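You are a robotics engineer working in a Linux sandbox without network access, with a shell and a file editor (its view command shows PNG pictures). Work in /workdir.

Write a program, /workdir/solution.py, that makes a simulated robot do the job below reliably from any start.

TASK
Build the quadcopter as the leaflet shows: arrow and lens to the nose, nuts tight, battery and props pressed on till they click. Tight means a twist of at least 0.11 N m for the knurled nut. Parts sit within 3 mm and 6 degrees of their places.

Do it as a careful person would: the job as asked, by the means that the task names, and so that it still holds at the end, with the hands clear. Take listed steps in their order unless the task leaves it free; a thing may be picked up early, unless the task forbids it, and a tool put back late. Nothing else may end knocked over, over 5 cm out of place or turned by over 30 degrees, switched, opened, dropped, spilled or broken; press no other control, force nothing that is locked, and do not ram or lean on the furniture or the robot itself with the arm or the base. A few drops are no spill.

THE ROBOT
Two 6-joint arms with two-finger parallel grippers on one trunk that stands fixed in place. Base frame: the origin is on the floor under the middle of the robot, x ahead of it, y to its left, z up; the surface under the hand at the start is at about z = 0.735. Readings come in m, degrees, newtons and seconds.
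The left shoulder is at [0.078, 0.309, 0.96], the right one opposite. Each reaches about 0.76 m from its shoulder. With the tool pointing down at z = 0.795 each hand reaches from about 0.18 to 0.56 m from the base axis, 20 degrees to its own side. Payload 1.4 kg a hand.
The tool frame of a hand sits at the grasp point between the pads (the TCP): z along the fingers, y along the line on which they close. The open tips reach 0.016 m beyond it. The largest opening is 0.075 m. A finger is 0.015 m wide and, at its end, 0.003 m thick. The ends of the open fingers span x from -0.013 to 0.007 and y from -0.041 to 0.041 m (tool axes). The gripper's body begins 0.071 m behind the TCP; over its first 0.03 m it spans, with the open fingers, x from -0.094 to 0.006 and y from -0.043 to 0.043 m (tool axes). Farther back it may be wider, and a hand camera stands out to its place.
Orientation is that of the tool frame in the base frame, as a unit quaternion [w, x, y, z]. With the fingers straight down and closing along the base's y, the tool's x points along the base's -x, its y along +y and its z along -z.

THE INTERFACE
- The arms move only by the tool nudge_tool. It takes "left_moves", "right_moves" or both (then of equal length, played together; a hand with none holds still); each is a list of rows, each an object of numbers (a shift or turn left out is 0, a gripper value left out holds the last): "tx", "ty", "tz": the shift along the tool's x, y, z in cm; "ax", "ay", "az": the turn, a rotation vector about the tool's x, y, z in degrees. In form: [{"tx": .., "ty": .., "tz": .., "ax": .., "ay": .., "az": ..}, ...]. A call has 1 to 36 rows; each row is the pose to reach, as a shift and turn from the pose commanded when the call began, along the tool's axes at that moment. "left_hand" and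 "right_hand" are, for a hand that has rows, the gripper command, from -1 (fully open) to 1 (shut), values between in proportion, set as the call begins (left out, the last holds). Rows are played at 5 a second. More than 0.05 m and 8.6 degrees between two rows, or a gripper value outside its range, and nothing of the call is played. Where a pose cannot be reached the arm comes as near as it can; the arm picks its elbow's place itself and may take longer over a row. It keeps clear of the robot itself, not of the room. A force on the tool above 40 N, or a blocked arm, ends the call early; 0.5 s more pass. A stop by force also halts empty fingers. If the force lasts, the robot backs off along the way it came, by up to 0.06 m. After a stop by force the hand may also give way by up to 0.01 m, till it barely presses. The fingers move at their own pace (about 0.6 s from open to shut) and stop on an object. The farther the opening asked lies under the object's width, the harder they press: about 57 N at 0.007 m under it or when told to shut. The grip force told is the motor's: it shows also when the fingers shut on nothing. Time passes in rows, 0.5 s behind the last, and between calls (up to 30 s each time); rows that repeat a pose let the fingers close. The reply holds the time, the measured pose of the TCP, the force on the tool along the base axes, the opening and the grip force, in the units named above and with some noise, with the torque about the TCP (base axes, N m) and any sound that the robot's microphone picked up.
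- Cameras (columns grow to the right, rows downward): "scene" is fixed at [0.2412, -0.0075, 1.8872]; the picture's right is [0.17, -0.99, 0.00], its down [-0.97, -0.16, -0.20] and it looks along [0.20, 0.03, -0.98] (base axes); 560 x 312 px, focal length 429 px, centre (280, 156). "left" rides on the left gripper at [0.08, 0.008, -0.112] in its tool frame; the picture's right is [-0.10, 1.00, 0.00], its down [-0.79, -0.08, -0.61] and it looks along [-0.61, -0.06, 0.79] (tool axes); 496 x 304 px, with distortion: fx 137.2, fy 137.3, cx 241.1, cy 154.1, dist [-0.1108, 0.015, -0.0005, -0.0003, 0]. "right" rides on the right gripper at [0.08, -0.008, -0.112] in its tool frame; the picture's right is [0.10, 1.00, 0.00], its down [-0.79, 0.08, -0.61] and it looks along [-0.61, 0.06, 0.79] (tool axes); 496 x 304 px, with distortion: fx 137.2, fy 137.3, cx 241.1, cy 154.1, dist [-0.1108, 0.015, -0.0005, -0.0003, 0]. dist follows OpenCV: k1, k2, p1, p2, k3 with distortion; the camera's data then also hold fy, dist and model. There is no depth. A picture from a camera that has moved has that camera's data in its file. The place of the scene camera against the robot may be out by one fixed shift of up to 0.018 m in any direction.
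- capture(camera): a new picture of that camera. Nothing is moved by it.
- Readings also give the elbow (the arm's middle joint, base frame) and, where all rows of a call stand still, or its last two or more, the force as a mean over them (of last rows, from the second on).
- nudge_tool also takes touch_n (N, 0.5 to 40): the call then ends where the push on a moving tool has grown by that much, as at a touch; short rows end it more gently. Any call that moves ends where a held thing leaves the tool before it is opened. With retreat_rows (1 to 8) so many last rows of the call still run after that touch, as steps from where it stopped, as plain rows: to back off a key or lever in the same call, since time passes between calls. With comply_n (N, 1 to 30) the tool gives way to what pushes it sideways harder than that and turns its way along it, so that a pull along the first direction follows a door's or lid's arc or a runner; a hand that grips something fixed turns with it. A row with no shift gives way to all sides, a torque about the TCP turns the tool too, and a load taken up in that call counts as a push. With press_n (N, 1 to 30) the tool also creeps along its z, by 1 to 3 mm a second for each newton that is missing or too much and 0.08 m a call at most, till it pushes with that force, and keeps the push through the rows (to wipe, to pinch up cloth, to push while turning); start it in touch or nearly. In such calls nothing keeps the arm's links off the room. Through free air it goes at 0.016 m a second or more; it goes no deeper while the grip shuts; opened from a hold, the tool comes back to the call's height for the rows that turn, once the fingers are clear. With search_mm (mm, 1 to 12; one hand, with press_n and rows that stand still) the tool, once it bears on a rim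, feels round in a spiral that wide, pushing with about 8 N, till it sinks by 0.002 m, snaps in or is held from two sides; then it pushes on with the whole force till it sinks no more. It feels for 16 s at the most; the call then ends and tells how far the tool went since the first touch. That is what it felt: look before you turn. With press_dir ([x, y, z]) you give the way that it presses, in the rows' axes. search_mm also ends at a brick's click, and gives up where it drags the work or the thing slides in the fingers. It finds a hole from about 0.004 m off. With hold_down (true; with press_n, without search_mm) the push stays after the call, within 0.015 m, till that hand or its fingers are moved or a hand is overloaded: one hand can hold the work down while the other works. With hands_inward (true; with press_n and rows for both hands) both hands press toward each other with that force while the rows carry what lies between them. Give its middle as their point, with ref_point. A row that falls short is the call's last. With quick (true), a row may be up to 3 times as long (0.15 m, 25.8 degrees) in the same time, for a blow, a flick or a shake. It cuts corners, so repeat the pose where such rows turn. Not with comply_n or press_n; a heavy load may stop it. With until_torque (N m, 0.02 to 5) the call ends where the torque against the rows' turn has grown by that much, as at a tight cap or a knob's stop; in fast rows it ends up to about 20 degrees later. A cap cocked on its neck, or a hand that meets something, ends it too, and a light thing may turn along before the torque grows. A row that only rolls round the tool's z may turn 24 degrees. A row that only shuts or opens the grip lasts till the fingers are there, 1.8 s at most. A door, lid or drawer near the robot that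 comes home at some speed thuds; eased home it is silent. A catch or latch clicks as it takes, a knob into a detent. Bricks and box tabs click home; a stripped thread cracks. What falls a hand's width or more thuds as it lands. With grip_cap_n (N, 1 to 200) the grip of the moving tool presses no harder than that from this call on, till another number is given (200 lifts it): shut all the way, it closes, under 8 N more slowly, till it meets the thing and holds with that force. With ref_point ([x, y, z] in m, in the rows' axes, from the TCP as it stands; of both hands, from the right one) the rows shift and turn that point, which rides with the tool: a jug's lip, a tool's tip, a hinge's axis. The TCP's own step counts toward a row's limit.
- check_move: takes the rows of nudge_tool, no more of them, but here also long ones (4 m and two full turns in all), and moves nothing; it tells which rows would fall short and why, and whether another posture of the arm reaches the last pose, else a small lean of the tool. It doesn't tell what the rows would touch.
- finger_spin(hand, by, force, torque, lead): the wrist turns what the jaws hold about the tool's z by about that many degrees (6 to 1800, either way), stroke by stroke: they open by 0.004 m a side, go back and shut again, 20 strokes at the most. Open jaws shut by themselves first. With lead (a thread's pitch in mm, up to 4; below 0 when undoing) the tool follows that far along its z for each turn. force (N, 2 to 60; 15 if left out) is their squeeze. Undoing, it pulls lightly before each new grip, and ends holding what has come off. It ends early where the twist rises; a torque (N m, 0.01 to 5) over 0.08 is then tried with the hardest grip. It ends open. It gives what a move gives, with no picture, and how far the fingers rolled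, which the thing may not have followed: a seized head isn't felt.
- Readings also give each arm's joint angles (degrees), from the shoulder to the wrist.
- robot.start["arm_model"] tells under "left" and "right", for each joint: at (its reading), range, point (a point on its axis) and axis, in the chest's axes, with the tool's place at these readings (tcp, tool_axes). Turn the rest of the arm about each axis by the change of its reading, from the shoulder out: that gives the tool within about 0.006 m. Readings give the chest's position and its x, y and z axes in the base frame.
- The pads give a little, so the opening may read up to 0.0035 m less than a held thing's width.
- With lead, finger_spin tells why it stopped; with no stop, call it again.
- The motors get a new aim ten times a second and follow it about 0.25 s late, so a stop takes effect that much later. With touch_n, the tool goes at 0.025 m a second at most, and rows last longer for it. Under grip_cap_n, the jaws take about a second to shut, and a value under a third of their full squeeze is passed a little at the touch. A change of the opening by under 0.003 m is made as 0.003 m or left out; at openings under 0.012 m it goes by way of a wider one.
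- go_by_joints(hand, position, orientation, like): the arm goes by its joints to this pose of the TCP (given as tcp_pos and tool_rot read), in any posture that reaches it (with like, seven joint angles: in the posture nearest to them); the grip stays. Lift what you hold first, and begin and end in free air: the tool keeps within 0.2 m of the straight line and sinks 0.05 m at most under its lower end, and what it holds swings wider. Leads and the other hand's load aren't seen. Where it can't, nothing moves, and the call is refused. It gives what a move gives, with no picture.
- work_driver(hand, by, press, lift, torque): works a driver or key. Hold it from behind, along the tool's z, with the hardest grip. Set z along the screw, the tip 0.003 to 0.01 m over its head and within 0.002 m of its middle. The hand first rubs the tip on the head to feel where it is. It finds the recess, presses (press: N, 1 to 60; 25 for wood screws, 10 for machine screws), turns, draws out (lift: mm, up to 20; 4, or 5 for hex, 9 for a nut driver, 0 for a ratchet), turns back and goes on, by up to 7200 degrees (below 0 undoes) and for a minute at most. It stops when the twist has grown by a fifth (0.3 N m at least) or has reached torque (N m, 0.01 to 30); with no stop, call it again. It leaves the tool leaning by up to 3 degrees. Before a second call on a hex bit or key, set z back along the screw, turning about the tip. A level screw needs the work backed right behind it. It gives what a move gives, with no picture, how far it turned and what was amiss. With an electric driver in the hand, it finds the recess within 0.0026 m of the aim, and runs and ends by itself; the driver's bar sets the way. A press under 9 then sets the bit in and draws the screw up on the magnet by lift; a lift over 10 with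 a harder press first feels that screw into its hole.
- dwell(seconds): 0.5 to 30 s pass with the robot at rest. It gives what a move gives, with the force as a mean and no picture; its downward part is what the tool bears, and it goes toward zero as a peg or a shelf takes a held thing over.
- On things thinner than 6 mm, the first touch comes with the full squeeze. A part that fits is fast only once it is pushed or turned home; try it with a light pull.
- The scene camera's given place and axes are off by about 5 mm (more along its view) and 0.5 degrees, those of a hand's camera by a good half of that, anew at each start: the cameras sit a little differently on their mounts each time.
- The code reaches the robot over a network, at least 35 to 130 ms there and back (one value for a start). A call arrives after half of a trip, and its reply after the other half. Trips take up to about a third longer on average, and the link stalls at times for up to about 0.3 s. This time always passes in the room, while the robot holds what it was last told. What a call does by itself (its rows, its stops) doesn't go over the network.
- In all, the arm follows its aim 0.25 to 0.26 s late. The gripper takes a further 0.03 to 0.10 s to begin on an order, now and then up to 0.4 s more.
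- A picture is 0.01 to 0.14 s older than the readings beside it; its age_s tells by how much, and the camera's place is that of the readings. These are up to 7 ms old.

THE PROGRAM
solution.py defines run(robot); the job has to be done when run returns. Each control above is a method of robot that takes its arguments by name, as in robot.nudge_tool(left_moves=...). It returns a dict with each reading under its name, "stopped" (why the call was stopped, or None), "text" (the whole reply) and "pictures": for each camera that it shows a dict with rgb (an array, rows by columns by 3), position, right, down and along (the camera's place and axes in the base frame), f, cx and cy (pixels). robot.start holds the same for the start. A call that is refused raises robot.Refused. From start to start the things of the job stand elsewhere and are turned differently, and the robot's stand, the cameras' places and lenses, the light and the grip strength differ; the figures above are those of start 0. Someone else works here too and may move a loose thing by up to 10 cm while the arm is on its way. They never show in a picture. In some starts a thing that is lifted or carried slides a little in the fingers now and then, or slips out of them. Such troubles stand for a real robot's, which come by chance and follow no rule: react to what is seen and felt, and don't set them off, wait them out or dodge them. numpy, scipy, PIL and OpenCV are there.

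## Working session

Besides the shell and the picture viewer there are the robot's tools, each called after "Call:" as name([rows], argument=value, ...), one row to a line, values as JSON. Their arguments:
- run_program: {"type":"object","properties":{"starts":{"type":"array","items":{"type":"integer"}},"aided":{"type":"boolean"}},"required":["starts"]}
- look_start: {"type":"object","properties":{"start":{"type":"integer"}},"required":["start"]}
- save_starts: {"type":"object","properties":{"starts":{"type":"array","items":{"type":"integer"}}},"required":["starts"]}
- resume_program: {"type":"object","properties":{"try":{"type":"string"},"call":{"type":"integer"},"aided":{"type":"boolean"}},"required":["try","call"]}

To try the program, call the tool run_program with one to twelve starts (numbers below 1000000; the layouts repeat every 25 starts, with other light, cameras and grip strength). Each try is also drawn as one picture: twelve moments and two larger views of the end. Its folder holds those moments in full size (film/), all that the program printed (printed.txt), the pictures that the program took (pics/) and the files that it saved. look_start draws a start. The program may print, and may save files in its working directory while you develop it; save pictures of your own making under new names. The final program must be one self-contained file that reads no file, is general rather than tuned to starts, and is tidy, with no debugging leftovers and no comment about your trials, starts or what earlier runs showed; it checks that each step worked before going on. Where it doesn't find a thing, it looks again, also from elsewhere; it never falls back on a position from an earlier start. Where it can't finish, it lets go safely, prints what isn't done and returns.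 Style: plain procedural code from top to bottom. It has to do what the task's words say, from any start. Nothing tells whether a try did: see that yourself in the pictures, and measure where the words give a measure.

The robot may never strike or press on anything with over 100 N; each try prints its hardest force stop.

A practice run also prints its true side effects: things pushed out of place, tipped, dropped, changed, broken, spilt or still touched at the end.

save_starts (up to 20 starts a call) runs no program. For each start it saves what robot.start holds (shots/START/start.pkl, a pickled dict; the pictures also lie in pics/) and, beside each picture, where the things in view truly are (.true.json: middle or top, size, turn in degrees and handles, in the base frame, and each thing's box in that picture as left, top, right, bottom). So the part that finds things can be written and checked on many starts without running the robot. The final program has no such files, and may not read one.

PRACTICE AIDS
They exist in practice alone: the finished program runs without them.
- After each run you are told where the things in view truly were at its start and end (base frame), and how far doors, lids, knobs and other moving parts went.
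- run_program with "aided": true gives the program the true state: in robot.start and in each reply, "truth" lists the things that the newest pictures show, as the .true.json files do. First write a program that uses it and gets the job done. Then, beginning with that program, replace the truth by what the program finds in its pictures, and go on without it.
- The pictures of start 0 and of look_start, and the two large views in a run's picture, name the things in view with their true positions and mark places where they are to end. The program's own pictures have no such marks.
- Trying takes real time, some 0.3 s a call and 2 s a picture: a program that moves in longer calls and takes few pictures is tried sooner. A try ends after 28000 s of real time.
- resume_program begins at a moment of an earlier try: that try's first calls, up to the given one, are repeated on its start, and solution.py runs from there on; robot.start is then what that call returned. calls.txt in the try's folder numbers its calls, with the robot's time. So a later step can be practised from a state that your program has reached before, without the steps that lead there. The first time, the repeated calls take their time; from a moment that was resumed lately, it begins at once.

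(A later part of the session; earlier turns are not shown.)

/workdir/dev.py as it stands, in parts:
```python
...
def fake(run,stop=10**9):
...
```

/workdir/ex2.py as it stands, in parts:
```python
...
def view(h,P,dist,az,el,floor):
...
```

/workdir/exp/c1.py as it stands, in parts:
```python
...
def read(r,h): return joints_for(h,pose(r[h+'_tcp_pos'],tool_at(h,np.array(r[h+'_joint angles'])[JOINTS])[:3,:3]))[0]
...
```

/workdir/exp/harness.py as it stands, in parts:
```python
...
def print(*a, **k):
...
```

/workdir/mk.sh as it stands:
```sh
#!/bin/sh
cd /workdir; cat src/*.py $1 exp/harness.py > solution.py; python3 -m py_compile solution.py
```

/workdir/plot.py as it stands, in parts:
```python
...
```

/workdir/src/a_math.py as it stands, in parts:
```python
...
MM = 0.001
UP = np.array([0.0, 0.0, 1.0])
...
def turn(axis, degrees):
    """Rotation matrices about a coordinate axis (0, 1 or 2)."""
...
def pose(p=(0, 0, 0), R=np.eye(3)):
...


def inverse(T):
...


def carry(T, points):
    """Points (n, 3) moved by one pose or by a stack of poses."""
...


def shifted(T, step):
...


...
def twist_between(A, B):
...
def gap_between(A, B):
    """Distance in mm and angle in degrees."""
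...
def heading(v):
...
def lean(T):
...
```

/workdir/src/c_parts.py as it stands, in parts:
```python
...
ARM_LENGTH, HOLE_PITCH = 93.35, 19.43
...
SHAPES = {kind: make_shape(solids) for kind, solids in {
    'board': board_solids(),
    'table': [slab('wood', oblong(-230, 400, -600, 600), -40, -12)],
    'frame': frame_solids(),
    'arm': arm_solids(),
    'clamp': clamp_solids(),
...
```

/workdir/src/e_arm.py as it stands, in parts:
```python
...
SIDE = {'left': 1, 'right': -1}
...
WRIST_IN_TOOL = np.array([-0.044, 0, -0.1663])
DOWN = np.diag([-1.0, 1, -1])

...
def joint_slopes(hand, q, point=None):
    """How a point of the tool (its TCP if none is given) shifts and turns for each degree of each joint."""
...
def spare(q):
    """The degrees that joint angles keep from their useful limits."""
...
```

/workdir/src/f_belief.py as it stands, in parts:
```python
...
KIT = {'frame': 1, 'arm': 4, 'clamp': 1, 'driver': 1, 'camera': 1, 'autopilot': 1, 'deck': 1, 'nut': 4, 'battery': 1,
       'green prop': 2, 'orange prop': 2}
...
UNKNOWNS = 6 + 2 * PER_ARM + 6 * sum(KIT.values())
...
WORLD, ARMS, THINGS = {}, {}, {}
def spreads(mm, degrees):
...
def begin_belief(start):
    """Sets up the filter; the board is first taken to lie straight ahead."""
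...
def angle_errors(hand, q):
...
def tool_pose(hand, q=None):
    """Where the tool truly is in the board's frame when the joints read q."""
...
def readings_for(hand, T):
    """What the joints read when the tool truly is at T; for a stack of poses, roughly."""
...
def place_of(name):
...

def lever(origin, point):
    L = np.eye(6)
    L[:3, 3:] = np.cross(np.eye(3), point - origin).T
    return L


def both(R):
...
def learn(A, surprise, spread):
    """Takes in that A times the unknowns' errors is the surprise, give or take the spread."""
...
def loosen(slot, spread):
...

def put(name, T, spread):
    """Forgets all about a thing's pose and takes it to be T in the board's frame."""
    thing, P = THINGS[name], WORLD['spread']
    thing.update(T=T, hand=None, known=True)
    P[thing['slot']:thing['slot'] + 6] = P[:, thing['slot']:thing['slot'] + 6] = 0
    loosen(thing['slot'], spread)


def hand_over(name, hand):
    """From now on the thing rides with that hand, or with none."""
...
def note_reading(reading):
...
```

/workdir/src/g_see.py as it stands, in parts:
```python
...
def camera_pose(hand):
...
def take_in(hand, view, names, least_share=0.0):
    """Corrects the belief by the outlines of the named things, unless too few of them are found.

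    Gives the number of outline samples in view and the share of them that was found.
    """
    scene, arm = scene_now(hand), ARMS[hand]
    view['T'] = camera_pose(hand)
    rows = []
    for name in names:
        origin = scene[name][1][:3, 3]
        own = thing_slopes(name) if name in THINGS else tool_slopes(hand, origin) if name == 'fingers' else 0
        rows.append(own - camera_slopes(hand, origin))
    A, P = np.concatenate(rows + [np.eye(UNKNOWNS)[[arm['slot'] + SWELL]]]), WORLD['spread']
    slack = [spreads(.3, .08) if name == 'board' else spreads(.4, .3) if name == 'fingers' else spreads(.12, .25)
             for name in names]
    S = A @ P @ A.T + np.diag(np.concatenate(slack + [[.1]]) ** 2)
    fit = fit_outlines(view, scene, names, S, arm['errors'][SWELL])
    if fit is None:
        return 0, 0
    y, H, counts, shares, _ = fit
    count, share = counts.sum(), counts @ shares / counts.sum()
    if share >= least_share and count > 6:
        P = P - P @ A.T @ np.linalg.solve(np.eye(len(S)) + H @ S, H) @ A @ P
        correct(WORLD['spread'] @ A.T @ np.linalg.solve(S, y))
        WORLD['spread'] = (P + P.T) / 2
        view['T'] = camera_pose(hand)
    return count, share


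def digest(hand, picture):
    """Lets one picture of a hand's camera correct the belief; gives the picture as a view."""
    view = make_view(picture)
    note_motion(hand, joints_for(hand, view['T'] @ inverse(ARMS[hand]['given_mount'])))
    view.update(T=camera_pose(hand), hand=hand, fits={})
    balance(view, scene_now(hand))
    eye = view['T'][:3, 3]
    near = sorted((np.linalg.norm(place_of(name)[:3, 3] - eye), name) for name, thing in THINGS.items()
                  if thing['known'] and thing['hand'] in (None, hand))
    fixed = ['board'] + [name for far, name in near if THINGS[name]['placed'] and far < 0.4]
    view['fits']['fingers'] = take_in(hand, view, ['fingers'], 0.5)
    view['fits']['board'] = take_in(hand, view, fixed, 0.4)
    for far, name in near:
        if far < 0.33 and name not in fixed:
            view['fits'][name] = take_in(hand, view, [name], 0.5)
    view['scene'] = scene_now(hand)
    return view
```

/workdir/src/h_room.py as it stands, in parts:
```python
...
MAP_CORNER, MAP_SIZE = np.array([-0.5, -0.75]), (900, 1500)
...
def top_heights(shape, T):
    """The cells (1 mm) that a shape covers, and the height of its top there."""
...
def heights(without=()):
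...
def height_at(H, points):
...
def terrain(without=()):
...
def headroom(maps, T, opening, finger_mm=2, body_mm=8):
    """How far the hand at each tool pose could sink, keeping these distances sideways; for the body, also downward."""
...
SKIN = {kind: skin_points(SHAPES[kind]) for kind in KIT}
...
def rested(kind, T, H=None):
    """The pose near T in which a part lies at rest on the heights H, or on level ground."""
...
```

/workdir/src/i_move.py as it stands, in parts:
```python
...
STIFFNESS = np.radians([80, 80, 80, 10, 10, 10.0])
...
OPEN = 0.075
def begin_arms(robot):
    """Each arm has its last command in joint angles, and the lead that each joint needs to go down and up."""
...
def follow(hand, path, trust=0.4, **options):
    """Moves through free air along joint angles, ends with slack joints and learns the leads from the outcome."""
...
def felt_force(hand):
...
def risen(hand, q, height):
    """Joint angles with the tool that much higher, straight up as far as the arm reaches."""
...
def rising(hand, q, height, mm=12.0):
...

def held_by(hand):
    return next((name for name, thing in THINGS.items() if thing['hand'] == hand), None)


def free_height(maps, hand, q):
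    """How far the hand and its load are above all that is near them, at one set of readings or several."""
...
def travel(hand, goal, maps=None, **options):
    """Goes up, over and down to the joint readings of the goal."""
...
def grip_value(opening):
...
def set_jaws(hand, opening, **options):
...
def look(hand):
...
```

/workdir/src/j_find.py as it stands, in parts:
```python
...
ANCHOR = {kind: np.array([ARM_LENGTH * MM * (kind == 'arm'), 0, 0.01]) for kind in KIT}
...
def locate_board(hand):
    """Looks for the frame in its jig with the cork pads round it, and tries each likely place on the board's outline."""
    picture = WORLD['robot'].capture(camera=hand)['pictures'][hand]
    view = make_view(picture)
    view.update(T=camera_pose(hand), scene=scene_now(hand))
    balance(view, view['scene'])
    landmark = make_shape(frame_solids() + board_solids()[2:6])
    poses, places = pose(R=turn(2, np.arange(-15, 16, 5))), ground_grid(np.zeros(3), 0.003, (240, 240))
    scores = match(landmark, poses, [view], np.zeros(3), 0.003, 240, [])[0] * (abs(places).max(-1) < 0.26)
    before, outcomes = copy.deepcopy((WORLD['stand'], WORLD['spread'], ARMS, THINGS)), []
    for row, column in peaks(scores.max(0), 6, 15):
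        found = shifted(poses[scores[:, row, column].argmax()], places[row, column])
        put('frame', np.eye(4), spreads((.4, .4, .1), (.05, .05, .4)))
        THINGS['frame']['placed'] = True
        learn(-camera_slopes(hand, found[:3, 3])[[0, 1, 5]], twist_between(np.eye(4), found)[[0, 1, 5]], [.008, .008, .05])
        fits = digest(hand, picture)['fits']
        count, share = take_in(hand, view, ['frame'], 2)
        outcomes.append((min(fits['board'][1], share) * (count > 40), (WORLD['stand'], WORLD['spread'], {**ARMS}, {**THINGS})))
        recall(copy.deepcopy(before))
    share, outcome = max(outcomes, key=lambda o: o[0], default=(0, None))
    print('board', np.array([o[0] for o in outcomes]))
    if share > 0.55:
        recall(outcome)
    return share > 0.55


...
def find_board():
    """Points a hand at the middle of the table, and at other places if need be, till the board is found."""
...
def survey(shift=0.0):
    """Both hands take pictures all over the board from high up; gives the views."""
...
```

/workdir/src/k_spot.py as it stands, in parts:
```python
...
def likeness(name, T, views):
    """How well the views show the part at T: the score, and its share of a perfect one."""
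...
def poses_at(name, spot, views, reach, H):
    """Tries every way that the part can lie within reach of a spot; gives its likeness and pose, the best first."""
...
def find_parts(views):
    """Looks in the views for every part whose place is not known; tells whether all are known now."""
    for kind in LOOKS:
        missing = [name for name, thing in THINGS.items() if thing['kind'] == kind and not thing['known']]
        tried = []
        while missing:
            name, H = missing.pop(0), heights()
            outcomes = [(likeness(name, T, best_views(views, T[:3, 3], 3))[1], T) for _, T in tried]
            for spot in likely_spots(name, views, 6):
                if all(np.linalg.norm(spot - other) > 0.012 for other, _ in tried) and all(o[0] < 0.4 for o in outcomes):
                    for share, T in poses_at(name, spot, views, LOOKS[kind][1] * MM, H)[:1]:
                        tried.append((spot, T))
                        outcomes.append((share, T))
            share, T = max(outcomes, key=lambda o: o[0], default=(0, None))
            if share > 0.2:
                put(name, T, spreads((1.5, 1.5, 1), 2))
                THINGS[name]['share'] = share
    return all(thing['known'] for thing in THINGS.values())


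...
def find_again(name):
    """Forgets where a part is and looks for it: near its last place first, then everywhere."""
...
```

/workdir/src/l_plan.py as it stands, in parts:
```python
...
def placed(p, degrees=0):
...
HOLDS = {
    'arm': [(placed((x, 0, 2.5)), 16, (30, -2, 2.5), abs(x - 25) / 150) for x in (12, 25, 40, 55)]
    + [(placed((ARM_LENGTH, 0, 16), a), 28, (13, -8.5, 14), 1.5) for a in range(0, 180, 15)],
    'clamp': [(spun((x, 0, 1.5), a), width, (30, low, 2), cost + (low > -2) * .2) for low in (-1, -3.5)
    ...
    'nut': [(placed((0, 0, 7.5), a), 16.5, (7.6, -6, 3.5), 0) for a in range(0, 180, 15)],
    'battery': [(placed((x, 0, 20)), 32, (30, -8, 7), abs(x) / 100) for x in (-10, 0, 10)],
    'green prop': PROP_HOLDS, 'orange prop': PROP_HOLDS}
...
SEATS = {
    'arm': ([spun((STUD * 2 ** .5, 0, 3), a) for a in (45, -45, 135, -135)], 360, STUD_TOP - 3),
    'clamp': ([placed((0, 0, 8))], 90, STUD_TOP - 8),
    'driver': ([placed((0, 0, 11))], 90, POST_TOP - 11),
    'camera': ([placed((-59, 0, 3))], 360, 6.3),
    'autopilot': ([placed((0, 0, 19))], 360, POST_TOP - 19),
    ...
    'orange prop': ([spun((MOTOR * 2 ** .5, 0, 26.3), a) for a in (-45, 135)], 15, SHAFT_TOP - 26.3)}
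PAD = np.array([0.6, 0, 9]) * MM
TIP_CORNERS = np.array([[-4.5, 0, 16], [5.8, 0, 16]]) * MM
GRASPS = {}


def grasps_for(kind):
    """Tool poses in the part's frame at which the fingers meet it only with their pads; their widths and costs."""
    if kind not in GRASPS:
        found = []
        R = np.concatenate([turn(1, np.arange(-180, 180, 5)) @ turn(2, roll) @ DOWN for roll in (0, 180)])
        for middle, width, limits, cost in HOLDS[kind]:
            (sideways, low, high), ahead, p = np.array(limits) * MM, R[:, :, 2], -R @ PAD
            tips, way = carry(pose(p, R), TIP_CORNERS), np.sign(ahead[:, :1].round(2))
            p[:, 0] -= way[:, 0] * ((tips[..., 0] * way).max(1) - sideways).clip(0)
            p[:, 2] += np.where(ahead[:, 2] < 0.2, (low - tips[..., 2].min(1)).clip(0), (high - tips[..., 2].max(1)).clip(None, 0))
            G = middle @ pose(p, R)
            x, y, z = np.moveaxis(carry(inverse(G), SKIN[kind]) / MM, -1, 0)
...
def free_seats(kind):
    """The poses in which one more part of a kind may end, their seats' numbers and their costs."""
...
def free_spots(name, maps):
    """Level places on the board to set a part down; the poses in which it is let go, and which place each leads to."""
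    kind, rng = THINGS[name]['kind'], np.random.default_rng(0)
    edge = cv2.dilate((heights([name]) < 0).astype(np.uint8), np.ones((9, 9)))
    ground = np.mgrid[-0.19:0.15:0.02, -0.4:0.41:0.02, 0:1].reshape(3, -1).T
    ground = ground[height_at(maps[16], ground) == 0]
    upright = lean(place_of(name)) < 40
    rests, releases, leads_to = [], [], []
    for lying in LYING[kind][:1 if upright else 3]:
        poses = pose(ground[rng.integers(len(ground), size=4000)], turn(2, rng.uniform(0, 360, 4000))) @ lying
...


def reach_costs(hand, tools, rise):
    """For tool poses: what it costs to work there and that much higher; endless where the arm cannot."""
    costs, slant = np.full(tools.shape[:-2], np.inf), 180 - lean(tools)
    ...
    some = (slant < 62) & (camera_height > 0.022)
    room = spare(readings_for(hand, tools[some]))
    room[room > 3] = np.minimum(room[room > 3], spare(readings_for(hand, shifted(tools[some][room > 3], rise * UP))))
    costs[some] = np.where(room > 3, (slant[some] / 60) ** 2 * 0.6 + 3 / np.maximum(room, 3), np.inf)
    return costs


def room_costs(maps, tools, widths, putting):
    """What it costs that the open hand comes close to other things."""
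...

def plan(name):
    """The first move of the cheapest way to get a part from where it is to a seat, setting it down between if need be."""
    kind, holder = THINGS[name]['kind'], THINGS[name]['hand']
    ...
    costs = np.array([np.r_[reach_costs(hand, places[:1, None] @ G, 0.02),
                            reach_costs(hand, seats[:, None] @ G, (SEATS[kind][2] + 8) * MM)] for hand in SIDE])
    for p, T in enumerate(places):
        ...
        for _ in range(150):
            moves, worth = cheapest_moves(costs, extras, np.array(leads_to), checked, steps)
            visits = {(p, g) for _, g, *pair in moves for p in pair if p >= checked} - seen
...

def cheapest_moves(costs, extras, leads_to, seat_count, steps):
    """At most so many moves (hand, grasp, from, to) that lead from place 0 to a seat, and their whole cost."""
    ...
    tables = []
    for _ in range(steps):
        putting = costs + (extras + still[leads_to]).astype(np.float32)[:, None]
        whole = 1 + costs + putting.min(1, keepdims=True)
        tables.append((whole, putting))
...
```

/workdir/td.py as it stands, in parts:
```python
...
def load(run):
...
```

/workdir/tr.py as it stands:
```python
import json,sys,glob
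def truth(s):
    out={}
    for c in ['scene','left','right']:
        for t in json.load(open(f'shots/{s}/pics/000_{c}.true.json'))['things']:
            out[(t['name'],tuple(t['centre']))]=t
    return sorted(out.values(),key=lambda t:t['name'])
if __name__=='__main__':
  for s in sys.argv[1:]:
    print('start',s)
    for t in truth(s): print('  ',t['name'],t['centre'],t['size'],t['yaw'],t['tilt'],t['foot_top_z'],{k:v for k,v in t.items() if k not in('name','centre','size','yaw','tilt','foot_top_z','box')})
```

View /workdir/v/a.png

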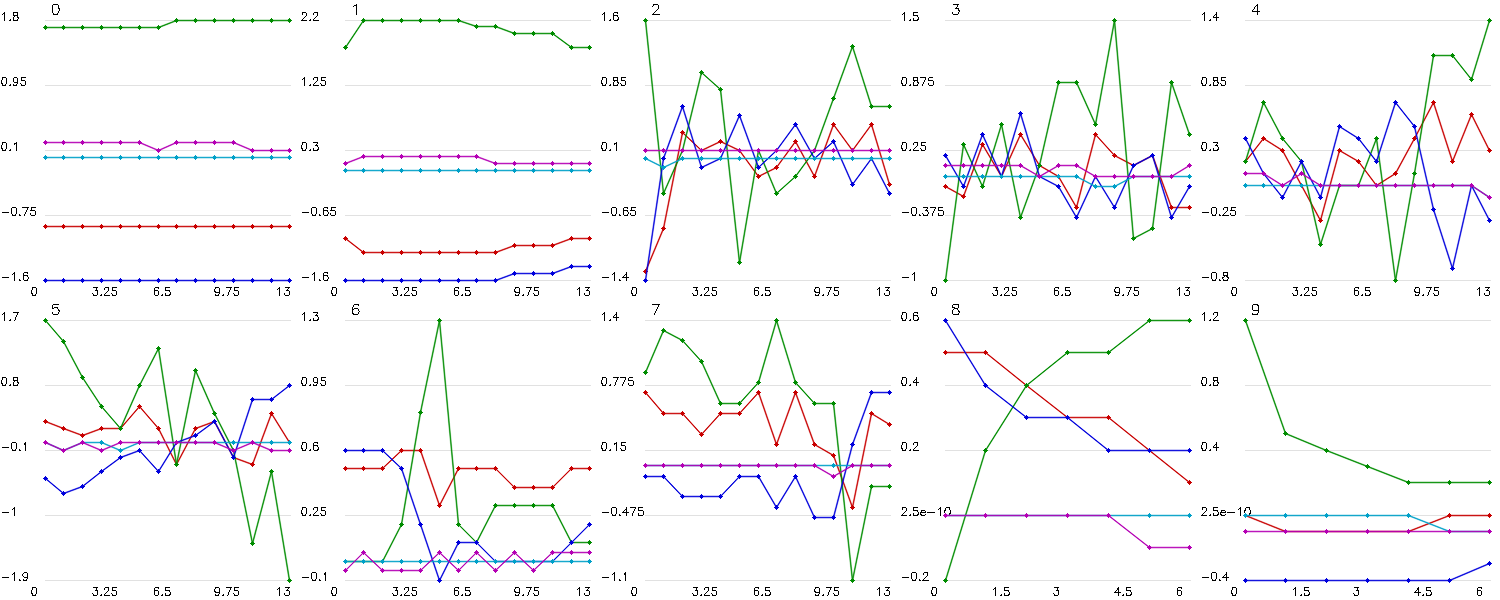

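```bash
cd /workdir; mkdir -p ck; python3 - <<'E'
import re
def sub(f,a,b):
    s=open(f).read(); assert s.count(a)==1,(f,a,s.count(a)); open(f,'w').write(s.replace(a,b))
# ---- belief: loosening about a point
sub('src/f_belief.py','''def put(name, T, spread):''','''def loosen_about(name, point, spread):
    """Makes a thing's pose less sure by shifts, and by turns about a point; all in the frame that it rides with."""
    slot, L = THINGS[name]['slot'], lever(point, THINGS[name]['T'][:3, 3])
    WORLD['spread'][slot:slot + 6, slot:slot + 6] += L @ np.diag(np.square(spread)) @ L.T


def put(name, T, spread):''')
# ---- seeing a held part
sub('src/g_see.py','''    Gives the number of outline samples in view and the share of them that was found.
''','''    Gives the number of outline samples in view, the share of them that was found, and how unlikely the correction is.
''')
sub('src/g_see.py','''        return 0, 0
    y, H, counts, shares, _ = fit''','''        return 0, 0, 0
    y, H, counts, shares, strain = fit''')
sub('src/g_see.py','''    return count, share

''','''    return count, share, strain


def take_in_load(hand, view, name):
    """Like take_in for a held part, which may have stayed as it was, slid a little or swung round between the pads."""
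    thing = THINGS[name]
    loosen_about(name, PAD, spreads(.1, .1))
    before, spread, tried = thing['T'], WORLD['spread'], []
    for swing, loose in [(0, 0), (0, 1)] + [(swing, 1) for swing in (-15, 15, -30, 30, -50, 50)]:
        if len(tried) < 2 or max(tried, key=lambda t: t[0])[1] < 0.55:
            thing['T'], WORLD['spread'] = pose(PAD, turn(1, swing)) @ pose(-PAD) @ before, spread.copy()
            loosen_about(name, PAD, loose * spreads((3, .3, 3), (2, 6, 2)))
            count, share, strain = take_in(hand, view, [name], 2)
            tried.append((share - strain / 250 - 0.06 * loose - abs(swing) / 300, share, thing['T'], WORLD['spread']))
    _, share, T, wider = max(tried, key=lambda t: t[0])
    thing['T'], WORLD['spread'] = (T, wider) if share >= 0.5 else (before, spread)
    return take_in(hand, view, [name], 0.5)

''')
sub('src/g_see.py','''    view.update(T=camera_pose(hand), hand=hand, fits={})''','''    view.update(T=camera_pose(hand), hand=hand, fits={}, load=[held_by(hand)])''')
sub('src/g_see.py','''        if far < 0.33 and name not in fixed:''','''        if THINGS[name]['hand']:
            view['fits'][name] = take_in_load(hand, view, name)
        elif far < 0.33 and name not in fixed:''')
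sub('src/i_move.py','''def held_by(hand):
    return next((name for name, thing in THINGS.items() if thing['hand'] == hand), None)


''','')
sub('src/f_belief.py','''def lever(origin, point):''','''def held_by(hand):
    return next((name for name, thing in THINGS.items() if thing['hand'] == hand), None)


def lever(origin, point):''')
sub('src/l_plan.py','''PAD = np.array([0.6, 0, 9]) * MM
''','')
sub('src/e_arm.py','''DOWN = np.diag''','''PAD = np.array([0.6, 0, 9]) * MM
DOWN = np.diag''')
sub('src/j_find.py','''        count, share = take_in(hand, view, ['frame'], 2)''','''        count, share, _ = take_in(hand, view, ['frame'], 2)''')
sub('src/j_find.py','''    print('board', np.array([o[0] for o in outcomes]))
''','')
sub('src/k_spot.py','''                THINGS[name]['share'] = share
''','')
# ---- planner: bent elbow, build zone
sub('src/l_plan.py','''def reach_costs(hand, tools, rise):
    """For tool poses: what it costs to work there and that much higher; endless where the arm cannot."""''','''def reach_costs(hand, tools, rise, care=0.3):
    """For tool poses: what it costs to work there and that much higher; endless where the arm cannot.

    A stretched elbow makes the hand unsteady, which counts as much as the work needs care.
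    """''')
sub('src/l_plan.py','''    room = spare(readings_for(hand, tools[some]))
    room[room > 3] = np.minimum(room[room > 3], spare(readings_for(hand, shifted(tools[some][room > 3], rise * UP))))
    costs[some] = np.where(room > 3, (slant[some] / 60) ** 2 * 0.6 + 3 / np.maximum(room, 3), np.inf)''','''    q = readings_for(hand, tools[some])
    room, stretch = spare(q), np.clip((85 - q[:, 2]) / 50, 0, 1)
    room[room > 3] = np.minimum(room[room > 3], spare(readings_for(hand, shifted(tools[some][room > 3], rise * UP))))
    cost = (slant[some] / 60) ** 2 * 0.6 + 3 / np.maximum(room, 3) + care * stretch ** 2
    costs[some] = np.where(room > 3, cost, np.inf)''')
sub('src/l_plan.py','''(SEATS[kind][2] + 8) * MM)] for hand in SIDE])''','''(SEATS[kind][2] + 8) * MM, 1.5)] for hand in SIDE])''')
E
cat > t2.py <<'E'
exec(open("td.py").read())
Z=np.zeros(MAP_SIZE,'u1')
for T in SEATS['arm'][0]: Z[top_heights(SHAPES['arm'],T)[0]]=1
Z[top_heights(SHAPES['frame'],np.eye(4))[0]]=1
D=cv2.distanceTransform(1-Z,cv2.DIST_L2,5)
for s in list(range(13))+[21]:
    st,th,err=pickle.load(open('found%d.pkl'%s,'rb'))
    o=[]
    for n,(T,k) in th.items():
        if n=='frame' or not k: continue
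        kind=n if n in KIT else n.rsplit(' ',1)[0]
        d=height_at(D,carry(T,SKIN[kind])).min()
        if d<35:o.append('%s:%.0f'%(n,d))
    print(s,o)
E
python3 t2.py; head -8 runs/013_start11/calls.txt; sed -n 40,46p runs/013_start11/calls.txt | cut -c1-150
```

```text
0 ['driver:18', 'autopilot:0', 'nut 3:15', 'green prop 1:19', 'green prop 2:0']
1 ['arm 1:33', 'autopilot:17', 'nut 4:0', 'green prop 1:24']
2 ['arm 1:14', 'arm 3:23', 'nut 1:20', 'nut 2:3', 'nut 3:1', 'nut 4:23']
3 ['driver:0', 'green prop 1:0']
4 ['deck:10', 'nut 1:5', 'nut 2:0', 'orange prop 2:28']
5 ['arm 1:19']
6 ['nut 2:17', 'green prop 1:11']
7 ['driver:0', 'autopilot:0', 'nut 2:30']
8 ['autopilot:13', 'orange prop 1:25']
9 ['arm 2:7', 'driver:24']
10 ['arm 1:3', 'autopilot:32', 'deck:4', 'nut 2:3', 'nut 4:9']
11 ['driver:0', 'nut 4:22', 'green prop 2:14']
12 ['driver:8', 'nut 4:0', 'orange prop 1:0']
21 ['deck:0', 'nut 1:8', 'nut 2:14']
1 0.8 s go_by_joints
2 1.6 s go_by_joints
3 5.0 s nudge_tool
4 10.0 s nudge_tool
5 10.1 s capture
6 15.6 s nudge_tool
7 20.4 s nudge_tool
8 20.5 s capture
40 100.4 s nudge_tool
41 100.5 s capture
42 103.4 s nudge_tool
43 103.5 s capture
44 106.0 s nudge_tool
45 108.0 s nudge_tool
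46 110.2 s nudge_tool
```

```bash
cd /workdir; python3 - <<'E'
def sub(f,a,b):
    s=open(f).read(); assert s.count(a)==1,(f,a,s.count(a)); open(f,'w').write(s.replace(a,b))
sub('src/l_plan.py','''GRASPS = {}

''','''GRASPS = {}


def site_distances():
    """For each cell of the table: how many mm it lies from where the frame and the motor arms come to be."""
    free = np.ones(MAP_SIZE, np.uint8)
    for kind, T in [('frame', np.eye(4))] + [('arm', seat) for seat in SEATS['arm'][0]]:
        free[top_heights(SHAPES[kind], T)[0]] = 0
    return cv2.distanceTransform(free, cv2.DIST_L2, 5)


FROM_SITE = site_distances()

''')
sub('src/l_plan.py','''    edge = cv2.dilate((heights([name]) < 0).astype(np.uint8), np.ones((9, 9)))
''','''    edge = cv2.dilate(((heights([name]) < 0) | (FROM_SITE < 24)).astype(np.uint8), np.ones((9, 9)))
''')
sub('src/l_plan.py','''def plan(name):
    """The first move of the cheapest way to get a part from where it is to a seat, setting it down between if need be."""''','''def plan(name, aside=False):
    """The first move of the cheapest way to get a part to a seat, setting it down between if need be or if told to."""''')
sub('src/l_plan.py','''np.array(leads_to), checked, steps)''','''np.array(leads_to), checked, steps, aside)''')
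sub('src/l_plan.py','''def cheapest_moves(costs, extras, leads_to, seat_count, steps):''','''def cheapest_moves(costs, extras, leads_to, seat_count, steps, aside):''')
sub('src/l_plan.py','''    for _ in range(steps):
        putting = costs + (extras + still[leads_to]).astype(np.float32)[:, None]
''','''    for step in range(steps):
        putting = costs + (extras + still[leads_to]).astype(np.float32)[:, None]
        putting[:, :seat_count * (aside and step == steps - 1)] = np.inf
''')
E
cat > t2.py <<'E'
exec(open("td.py").read())
s=21
begin_belief(fake('011_start1').start);WORLD.pop('bare',0)
WORLD['stand'],th,err=pickle.load(open('found%d.pkl'%s,'rb'))
for h in ARMS: ARMS[h]['errors']=err[h]
for n,(T,k) in th.items(): THINGS[n].update(T=T,known=k)
print(WORLD['stand'][:3,3])
for n,t in THINGS.items(): print(n,t['T'][:3,3]*1e3,round(heading(t['T'][:3,0])),round(lean(t['T'])),end='; ')
maps=terrain(['battery'])
for n in ('battery','arm 1','arm 2','arm 3','arm 4'):
    kind=THINGS[n]['kind'];G,w,c=grasps_for(kind);maps=terrain([n])
    for hand in SIDE:
        r=reach_costs(hand,place_of(n)@G,.02);ok=np.isfinite(r)
        print('\n',n,hand,'pick',ok.sum(),np.isfinite(room_costs(maps,place_of(n)@G[ok],w[ok],False)).sum() if ok.any() else 0,end=' seats ')
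        for S in free_seats(kind)[0]:
            r=reach_costs(hand,S@G,(SEATS[kind][2]+8)*MM);ok=np.isfinite(r)
            print(ok.sum(),np.isfinite(room_costs(maps,S@G[ok],w[ok],True)).sum() if ok.any() else 0,end=' | ')
E
python3 t2.py
```

```text
[-0.62  0.07 -0.75]
frame [ 0.28 -0.32  0.05] 0 0; arm 1 [-108.77  285.78   -0.3 ] 90 0; arm 2 [ 96.35 411.85  -0.04] -26 1; arm 3 [-204.5   310.2    -0.54] 77 1; arm 4 [-46.5  285.72  -0.22] 90 0; clamp [-140.29  200.01    8.36] 0 1; driver [-195.42   50.88    0.06] 77 0; camera [ 72.24 311.49  -0.05] 20 1; autopilot [ 62.91 225.01   3.31] 89 8; deck [  37.93 -112.44   -0.23] -12 0; nut 1 [-75.36 118.11  -0.08] 45 0; nut 2 [-123.96 -117.12    0.03] 59 0; nut 3 [-167.27  -25.12    0.11] 0 0; nut 4 [-102.83 -191.17    8.16] 151 90; battery [  65.12 -308.9    -0.16] 47 1; green prop 1 [ -83.17 -355.01   -0.25] 90 1; green prop 2 [ -92.46 -228.74    7.32] -141 89; orange prop 1 [-175.66 -355.12    0.08] -90 0; orange prop 2 [ -37.04 -355.69   -0.09] 90 1; 
 battery left pick 0 0 seats 4 4 | 4 4 | 
 battery right pick 1 0 seats 17 17 | 17 17 | 
 arm 1 left pick 367 352 seats 0 0 | 0 0 | 101 89 | 10 9 | 
 arm 1 right pick 0 0 seats 2 2 | 8 0 | 59 54 | 240 223 | 
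 arm 2 left pick 0 0 seats 0 0 | 0 0 | 101 89 | 10 9 | 
 arm 2 right pick 0 0 seats 2 2 | 8 0 | 59 54 | 240 223 | 
 arm 3 left pick 426 390 seats 0 0 | 0 0 | 101 89 | 10 9 | 
 arm 3 right pick 3 3 seats 2 2 | 8 0 | 59 54 | 240 223 | 
 arm 4 left pick 135 120 seats 0 0 | 0 0 | 101 89 | 10 9 | 
 arm 4 right pick 0 0 seats 2 2 | 8 0 | 59 54 | 240 223 | 
```

```bash
cd /workdir; python3 - <<'E'
def sub(f,a,b):
    s=open(f).read(); assert s.count(a)==1,(f,a,s.count(a)); open(f,'w').write(s.replace(a,b))
sub('src/l_plan.py','''(30, -2, 2.5), abs(x - 25) / 150) for x in (12, 25, 40, 55)]
    + [(placed((ARM_LENGTH, 0, 16), a), 28, (13, -8.5, 14), 1.5) for a in range(0, 180, 15)],''','''(30, -2, 2.5), abs(x - 25) / 100) for x in (-18, -3, 12, 25, 40, 55)]
    + [(placed((ARM_LENGTH, 0, 16), a), 28, (13, -8.5, 14), 2.5) for a in range(0, 180, 15)],''')
sub('src/l_plan.py','''abs(x) / 100) for x in (-10, 0, 10)],''','''(x / 25) ** 2) for x in (-27, -18, -9, 0, 9, 18, 27)],''')
E
cat > src/m_skill.py <<'E'


# ---------------------------------------------------------------- taking and setting down

def above(hand, T, height):
    return risen(hand, readings_for(hand, T), height)


def descend(hand, T, start, end, **options):
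    """Goes over to the upright line through the tool pose T and down it, between two heights above T."""
    return follow(hand, [above(hand, T, h) for h in np.linspace(start, end, 2 + int(abs(start - end) / 0.006))], **options)


def shift_joints(hand, step, back=1.5):
    """Turns some joints by small angles and leaves the others at rest; the shortest turns get a run-up."""
    q, raising = ARMS[hand]['q'], np.where(joint_slopes(hand, ARMS[hand]['q'])[2] < 0, -1, 1)
    run_up = np.where((step != 0) & (abs(step) < 0.7), step + back * raising, 0)
    path = ([q + run_up] * 2 if run_up.any() else []) + list(np.linspace(q + run_up, q + step, 4)[1:])
    return follow(hand, path, trust=0.25)


def joint_steps(hand, now, goal):
    """The turns of shoulder and wrist that bring a pose riding with the tool to the goal's place and heading.

    Also gives how many mm each of these turns makes up for.
    """
    stand, q = WORLD['stand'], ARMS[hand]['q']
    J = both(stand[:3, :3]) @ joint_slopes(hand, q + angle_errors(hand, q), carry(inverse(stand), now[None, :3, 3])[0])
    rows, joints, step = [0, 1, 2, 5], [1, 3, 4, 5], np.zeros(6)
    step[joints] = np.linalg.solve(J[np.ix_(rows, joints)], twist_between(now, goal)[rows])
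    return step, abs(step) * np.r_[0, 0, 0, np.linalg.norm(J[:2, 3:5], axis=0) / MM, 0.7]


def widest_gap(maps, T, width):
    """By how much more than a part's width the jaws can open at a tool pose."""
    shut = min(headroom(maps, T, width + 5 * MM, 1), 0)
    return next((mm for mm in (16, 12, 9, 7) if width + mm * MM <= OPEN
                 and headroom(maps, T, width + mm * MM, 2) > shut - 0.001), 5) * MM


def is_there(name, view):
    """Whether a close view shows the part as it is believed to lie; if it lies otherwise, that is noted."""
    thing = THINGS[name]
    kind, T = thing['kind'], thing['T']
    count, share, _ = view['fits'].get(name, (0, 0, 0))
    found = poses_at(name, carry(T, ANCHOR[kind][None])[0] * [1, 1, 0], [view], 0.012, heights([name]))
    mine = likeness(name, T, [view])[1]
    print('there?', count, share, mine, [(s, lean(F), gap_between(F, T)) for s, F in found[:2]])
    if found and found[0][0] > max(mine + 0.06, 0.25):
        put(name, found[0][1], spreads((1.5, 1.5, 1), 2))
        return False
    thing['known'] = share > 0.5
    return thing['known']


def is_held(name):
    """Whether the jaws are still as wide as the part; if not, it is lost."""
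    thing = THINGS[name]
    if thing['hand'] and ARMS[thing['hand']]['opening'] < min(thing['width'] - 0.0045, 0.01):
        print(name, 'is not between the fingers')
        hand_over(name, None)
        thing['known'] = False
    return bool(thing['hand'])


def take(name, move):
    """Takes a part with the planned grasp; tells whether it is held that way."""
    hand, grasp, width = move['hand'], move['grasp'], move['width']
    thing, maps = THINGS[name], terrain([name])
    gap = widest_gap(maps, thing['T'] @ grasp, width)
    if not travel(hand, above(hand, thing['T'] @ grasp, 0.06), **{hand + '_hand': grip_value(width + gap)}):
        return False
    if not is_there(name, look(hand)):
        return False
    descend(hand, thing['T'] @ grasp, 0.055, 0.02)
    if look(hand)['fits'].get(name, (0, 0))[1] < 0.45:
        thing['known'] = False
        return False
    aim = thing['T'] @ grasp
    low = headroom(maps, aim, width, 1) < 0.0016
    descend(hand, aim, 0.016, -0.002 * low)
    for _ in range(3):
        miss = twist_between(tool_pose(hand), aim)
        print('down', miss * TW, felt_force(hand), 'gap', gap / MM, ARMS[hand]['q'])
        if np.hypot(*miss[:2]) < 0.003 and -0.0017 < miss[2] < 0.002:
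            break
        descend(hand, shifted(aim, miss[:3] * 0.5), 0.008, -0.002 * low)
    set_jaws(hand, 0, grip_cap_n=200)
    hand_over(name, hand)
    thing['width'] = width
    middle = carry(thing['T'] @ grasp, PAD[None])[0]
    loosen_about(name, PAD, spreads((.3, 3, .3), (1.5, .7, 1.5)))
    A = np.zeros((1, UNKNOWNS))
    A[0, thing['slot']:thing['slot'] + 6] = lever(thing['T'][:3, 3], middle)[1]
    learn(A, -middle[1:2], [0.0002])
    follow(hand, rising(hand, ARMS[hand]['q'], 0.035))
    if not is_held(name):
        return False
    before = thing['T']
    fit = look(hand)['fits'][name]
    print('lifted', fit, twist_between(before, thing['T']) * TW, ARMS[hand]['opening'] / MM, gap_between(inverse(thing['T']), grasp))
    return fit[1] > 0.5 and np.less(gap_between(inverse(thing['T']), grasp), 5).all()


def let_go(name, rise=0.05):
    """Opens the jaws, goes straight up and takes a picture of the part."""
    thing = THINGS[name]
    hand = thing['hand']
    set_jaws(hand, thing['width'] + widest_gap(terrain(), tool_pose(hand), thing['width']))
    hand_over(name, None)
    loosen(thing['slot'], spreads(1, 1.5))
    follow(hand, rising(hand, ARMS[hand]['q'], rise, 8))
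    return hand


def set_down(name, T):
    """Sets a held part down at a free place and notes how it has come to lie."""
    thing = THINGS[name]
    hand, aim = thing['hand'], T @ inverse(thing['T'])
    if travel(hand, above(hand, aim, 0.025)) and is_held(name):
        descend(hand, aim, 0.022, -0.002)
        let_go(name, 0.06)
        put(name, rested(thing['kind'], thing['T'], heights([name])), spreads(2, 3))
        is_there(name, look(hand))


# ---------------------------------------------------------------- fitting a held part

def pushing(hand, point, force):
    """By how much the joints' commands must lead for the tool to push a point with that force."""
    stand = WORLD['stand']
    J = joint_slopes(hand, ARMS[hand]['q'], carry(inverse(stand), point[None])[0])[:3]
    return np.degrees(J.T @ (force @ stand[:3, :3])) / STIFFNESS


def height_over(name, goal):
    return place_of(name)[2, 3] - goal[2, 3]


def enter(name, top, depth):
    """From just above, aims the wrist so that the shoulder alone lowers the part through the pose top, and lowers it.

    Tells whether the part has sunk by half that depth.
    """
    hand = THINGS[name]['hand']
    for i in range(6):
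        step, worth = joint_steps(hand, place_of(name), top)
        if worth.max() < 0.45:
            break
        lift = joint_steps(hand, place_of(name), shifted(top, 0.004 * UP))[0][1]
        shift_joints(hand, step * (worth > 0.3) + np.eye(6)[1] * lift * (lift < -0.15))
    print('  tuned', i, worth[3:], twist_between(top, place_of(name)) * TW)
    q, slope = ARMS[hand]['q'], joint_slopes(hand, ARMS[hand]['q'])[2, 1]
    dip = np.eye(6)[1] * -(height_over(name, top) + depth) / slope
    follow(hand, list(np.linspace(q, q + dip, 4 + int(dip[1] / 0.3))[1:]), trust=0)
    print('  dipped', twist_between(top, place_of(name)) * TW, felt_force(hand))
    return height_over(name, top) < -depth / 2


def slide_down(name, goal):
    """Lowers a part that has entered to its seat, shaking it where it sticks; tells whether it got there."""
    hand, stuck = THINGS[name]['hand'], 0
    while stuck < 5 and is_held(name):
        height = height_over(name, goal)
        if height < 0.001:
            return True
        shake = placed(np.array([1, 1j, -1, -1j])[stuck % 4:][:1].view(float).tolist() + [0], 1.5 * (-1) ** stuck)
        aim = goal @ (shake if stuck else np.eye(4)) @ inverse(THINGS[name]['T'])
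        descend(hand, aim, height - 0.002, max(height - 0.012, -0.003) - 0.001 * stuck, trust=0)
        print('   down', twist_between(goal, place_of(name)) * TW, felt_force(hand))
        stuck = 0 if height_over(name, goal) < height - 0.002 else stuck + 1
    return is_held(name) and height_over(name, goal) < 0.0025


def insert(name, goal):
    """Brings a held part over its seat and into it, trying round about if need be; tells whether it has entered."""
    thing = THINGS[name]
    hand, top = thing['hand'], shifted(goal, SEATS[thing['kind']][2] * MM * UP)
    if not travel(hand, above(hand, top @ inverse(thing['T']), 0.025)) or not is_held(name):
        return False
    fits = look(hand)['fits']
    print('over', fits[name], fits['board'], twist_between(top, place_of(name)) * TW, ARMS[hand]['q'])
    descend(hand, top @ inverse(thing['T']), 0.022, 0.006)
    for attempt in range(12):
        if not is_held(name):
            return False
        before = thing['T']
        fits = look(hand)['fits']
        print(' seen', fits[name], fits['board'], twist_between(before, thing['T']) * TW, twist_between(top, place_of(name)) * TW)
        aside = 0.7 * max(attempt - 1, 0) ** 0.5 * turn(2, 137 * attempt)[0] * MM
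        if enter(name, shifted(top, aside), 0.005):
            return True
        descend(hand, top @ inverse(thing['T']), 0.012, 0.005)
    return False


def is_seated(name, goal, view):
    """Whether the view shows the part in its seat."""
    count, share, _ = view['fits'].get(name, (0, 0, 0))
    miss = twist_between(goal, THINGS[name]['T'])
    print('seated?', count, share, miss * TW)
    return share > 0.45 and np.linalg.norm(miss[:3]) < 0.0026 and np.linalg.norm(miss[3:]) < np.radians(5)


def fit(name, aside=False):
    """Takes a part and fits it to a seat, or only sets it aside; tells whether that has been done."""
    thing = THINGS[name]
    for attempt in range(10):
        if not thing['known'] and not find_again(name):
            return False
        move = plan(name, aside)
        if move is None:
            return False
        print('PLAN', name, move['hand'], move['seat'], move['steps'], move['cost'], move['width'] / MM,
              180 - lean(place_of(name) @ move['grasp']), 180 - lean(move['to'] @ move['grasp']))
        if not thing['hand'] and not take(name, move):
            continue
        if move['seat'] is None:
            set_down(name, move['to'])
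            if aside and not thing['hand']:
                return True
        elif fasten(name, move['to']):
            thing.update(placed=True, seat=move['seat'])
            return True
    return False


def fasten(name, goal):
    kind = THINGS[name]['kind']
    if not insert(name, goal):
        return False
    slide_down(name, goal)
    if not is_held(name):
        return False
    return is_seated(name, goal, look(let_go(name)))


def in_the_way():
    """The loose parts that lie where the motor arms come to be."""
    return [name for name, thing in THINGS.items() if thing['known'] and not thing['placed']
            and height_at(FROM_SITE, carry(thing['T'], SKIN[thing['kind']])).min() < 14]
E
cat > exp/harness.py <<'E'


# ======== development harness
import pickle, time, traceback, types, builtins, glob, os
_LOG = []
_T0 = time.time()
_BASE = [0]
TW = np.array([1e3] * 3 + [57.3] * 3)
def _short(x):
    if isinstance(x, (np.ndarray, tuple, list)): return '(' + ' '.join(_short(v) for v in x) + ')'
    return ('%.0f' if abs(x) > 20 else '%.1f' if abs(x) > 1 else '%.2f') % x if isinstance(x, (float, np.floating)) else str(x)
def print(*a, **k):
    open('out.txt', 'a').write('[%d] ' % (len(_LOG) + _BASE[0]) + ' '.join(map(_short, a)) + '\n')
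def _pack(r):
    r = dict(r)
    if r.get('pictures'):
        r['pictures'] = {c: {**p, 'rgb': cv2.imencode('.png', p['rgb'])[1]} for c, p in r['pictures'].items()}
    return r
def _proxy(robot):
    def wrap(name):
        def call(**kw):
            try: r = getattr(robot, name)(**kw)
            except robot.Refused as e:
                _LOG.append((name, kw, str(e))); raise
            _LOG.append((name, kw, _pack(r)))
            for line in r.get('text', '').splitlines():
                if 'sound' in line.lower(): print('SOUND', line[:150])
            return r
        return call
    return types.SimpleNamespace(start=robot.start, Refused=robot.Refused, **{n: wrap(n) for n in
        ('nudge_tool', 'capture', 'go_by_joints', 'check_move', 'finger_spin', 'dwell')})
def _key(r): return np.r_[r['time_s'] / 1000, r['left_tcp_pos'], r['right_tcp_pos']]
def mark(tag):
    if _LOG and _LOG[-1][0] == 'capture': note_reading(WORLD['robot'].dwell(seconds=.5))
    n = len(_LOG) + _BASE[0]
    things = {k: {a: b for a, b in t.items() if a != 'tops'} for k, t in THINGS.items()}
    pickle.dump((_key(WORLD['reading']), n, {k: v for k, v in WORLD.items() if k not in ('robot', 'bare', 'views', 'reading')}, ARMS, things), open('ck%d.pkl' % n, 'wb'))
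    print('MARK', tag, 't=%.0f real=%.0f' % (WORLD['reading']['time_s'], time.time() - _T0))
def resumed(robot):
    if robot.start['time_s'] < 1: return False
    cks = [(np.abs(pickle.load(open(f, 'rb'))[0] - _key(robot.start)).max(), f) for f in glob.glob('/workdir/runs/*/ck*.pkl')]
    d, f = min(cks); _, n, W, A, T = pickle.load(open(f, 'rb'))
    WORLD.update(W, robot=robot, views=[]); ARMS.update(A); THINGS.update(T); _BASE[0] = n
    note_reading(robot.start); print('RESUMED', f, d * 1e3); open('from.txt', 'w').write(f)
    return True
_run = run
def run(robot):
    np.set_printoptions(precision=2, suppress=True, linewidth=200)
    try: _run(_proxy(robot))
    except Exception: print(traceback.format_exc()); builtins.print(traceback.format_exc()[-600:])
    finally:
        pickle.dump((_pack(robot.start), _LOG), open('log.pkl', 'wb'))
        print('real %.0f s cpu %.0f s' % (time.time() - _T0, time.process_time()))
E
cat > exp/a1.py <<'E'
def run(robot):
    if not resumed(robot):
        begin_belief(robot.start);begin_arms(robot);find_board();find_parts(survey())
    print([n for n in THINGS if not THINGS[n]['known']])
    for name in in_the_way():
        if THINGS[name]['kind']!='arm':
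            mark('aside '+name);print('RESULT',fit(name,True))
    for kind in ('arm','clamp','driver','camera','autopilot','deck'):
        for name in sorted((n for n,t in THINGS.items() if t['kind']==kind and not t['placed']),key=lambda n:n not in in_the_way()):
            mark(name)
            if not fit(name): print('FAILED',name);return
    mark('nuts')
E
./mk.sh exp/a1.py
```

```text
(no output)
```

```bash
cd /workdir; cat > dry.py <<'E'
# runs the current solution.py against an old log (open loop) to catch exceptions
import sys,os
exec(open('/workdir/dev.py').read())
os.makedirs('/tmp/dry',exist_ok=True);os.chdir('/tmp/dry')
if os.path.exists('out.txt'): os.remove('out.txt')
g={};exec(open('/workdir/solution.py').read(),g)
if len(sys.argv)>2: exec(sys.argv[2],g)
g['run'](fake(sys.argv[1]));print(open('out.txt').read()[-2500:])
E
python3 dry.py 013_start11 "in_the_way=lambda:[]"
```

```text
Traceback (most recent call last):
  File "<string>", line 1881, in run
  File "<string>", line 1830, in run
  File "<string>", line 1866, in mark
  File "<string>", line 1854, in call
  File "<string>", line 43, in call
End: diverged at 39: nudge_tool logged, dwell asked

[39] ()
[39] Traceback (most recent call last):
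  File "<string>", line 1881, in run
  File "<string>", line 1830, in run
  File "<string>", line 1866, in mark
  File "<string>", line 1854, in call
  File "<string>", line 43, in call
End: diverged at 39: nudge_tool logged, dwell asked

[39] real 17 s cpu 20 s
```

```bash
cd /workdir; python3 dry.py 013_start11 "in_the_way=lambda:[];mark=lambda t:0" 2>&1 | tail -22
```

```text
  File "<string>", line 929, in set_command
  File "<string>", line 1854, in call
  File "<string>", line 43, in call
End: diverged at 40: capture logged, go_by_joints asked

[39] ()
[39] PLAN arm 1 left 1 1 1.6 16.0 35 35
[40] the arm is not where it was sent
[40] Traceback (most recent call last):
  File "<string>", line 1881, in run
  File "<string>", line 1831, in run
  File "<string>", line 1795, in fit
  File "<string>", line 1650, in take
  File "<string>", line 1037, in travel
  File "<string>", line 977, in follow
  File "<string>", line 929, in set_command
  File "<string>", line 1854, in call
  File "<string>", line 43, in call
End: diverged at 40: capture logged, go_by_joints asked

[40] real 17 s cpu 20 s
```

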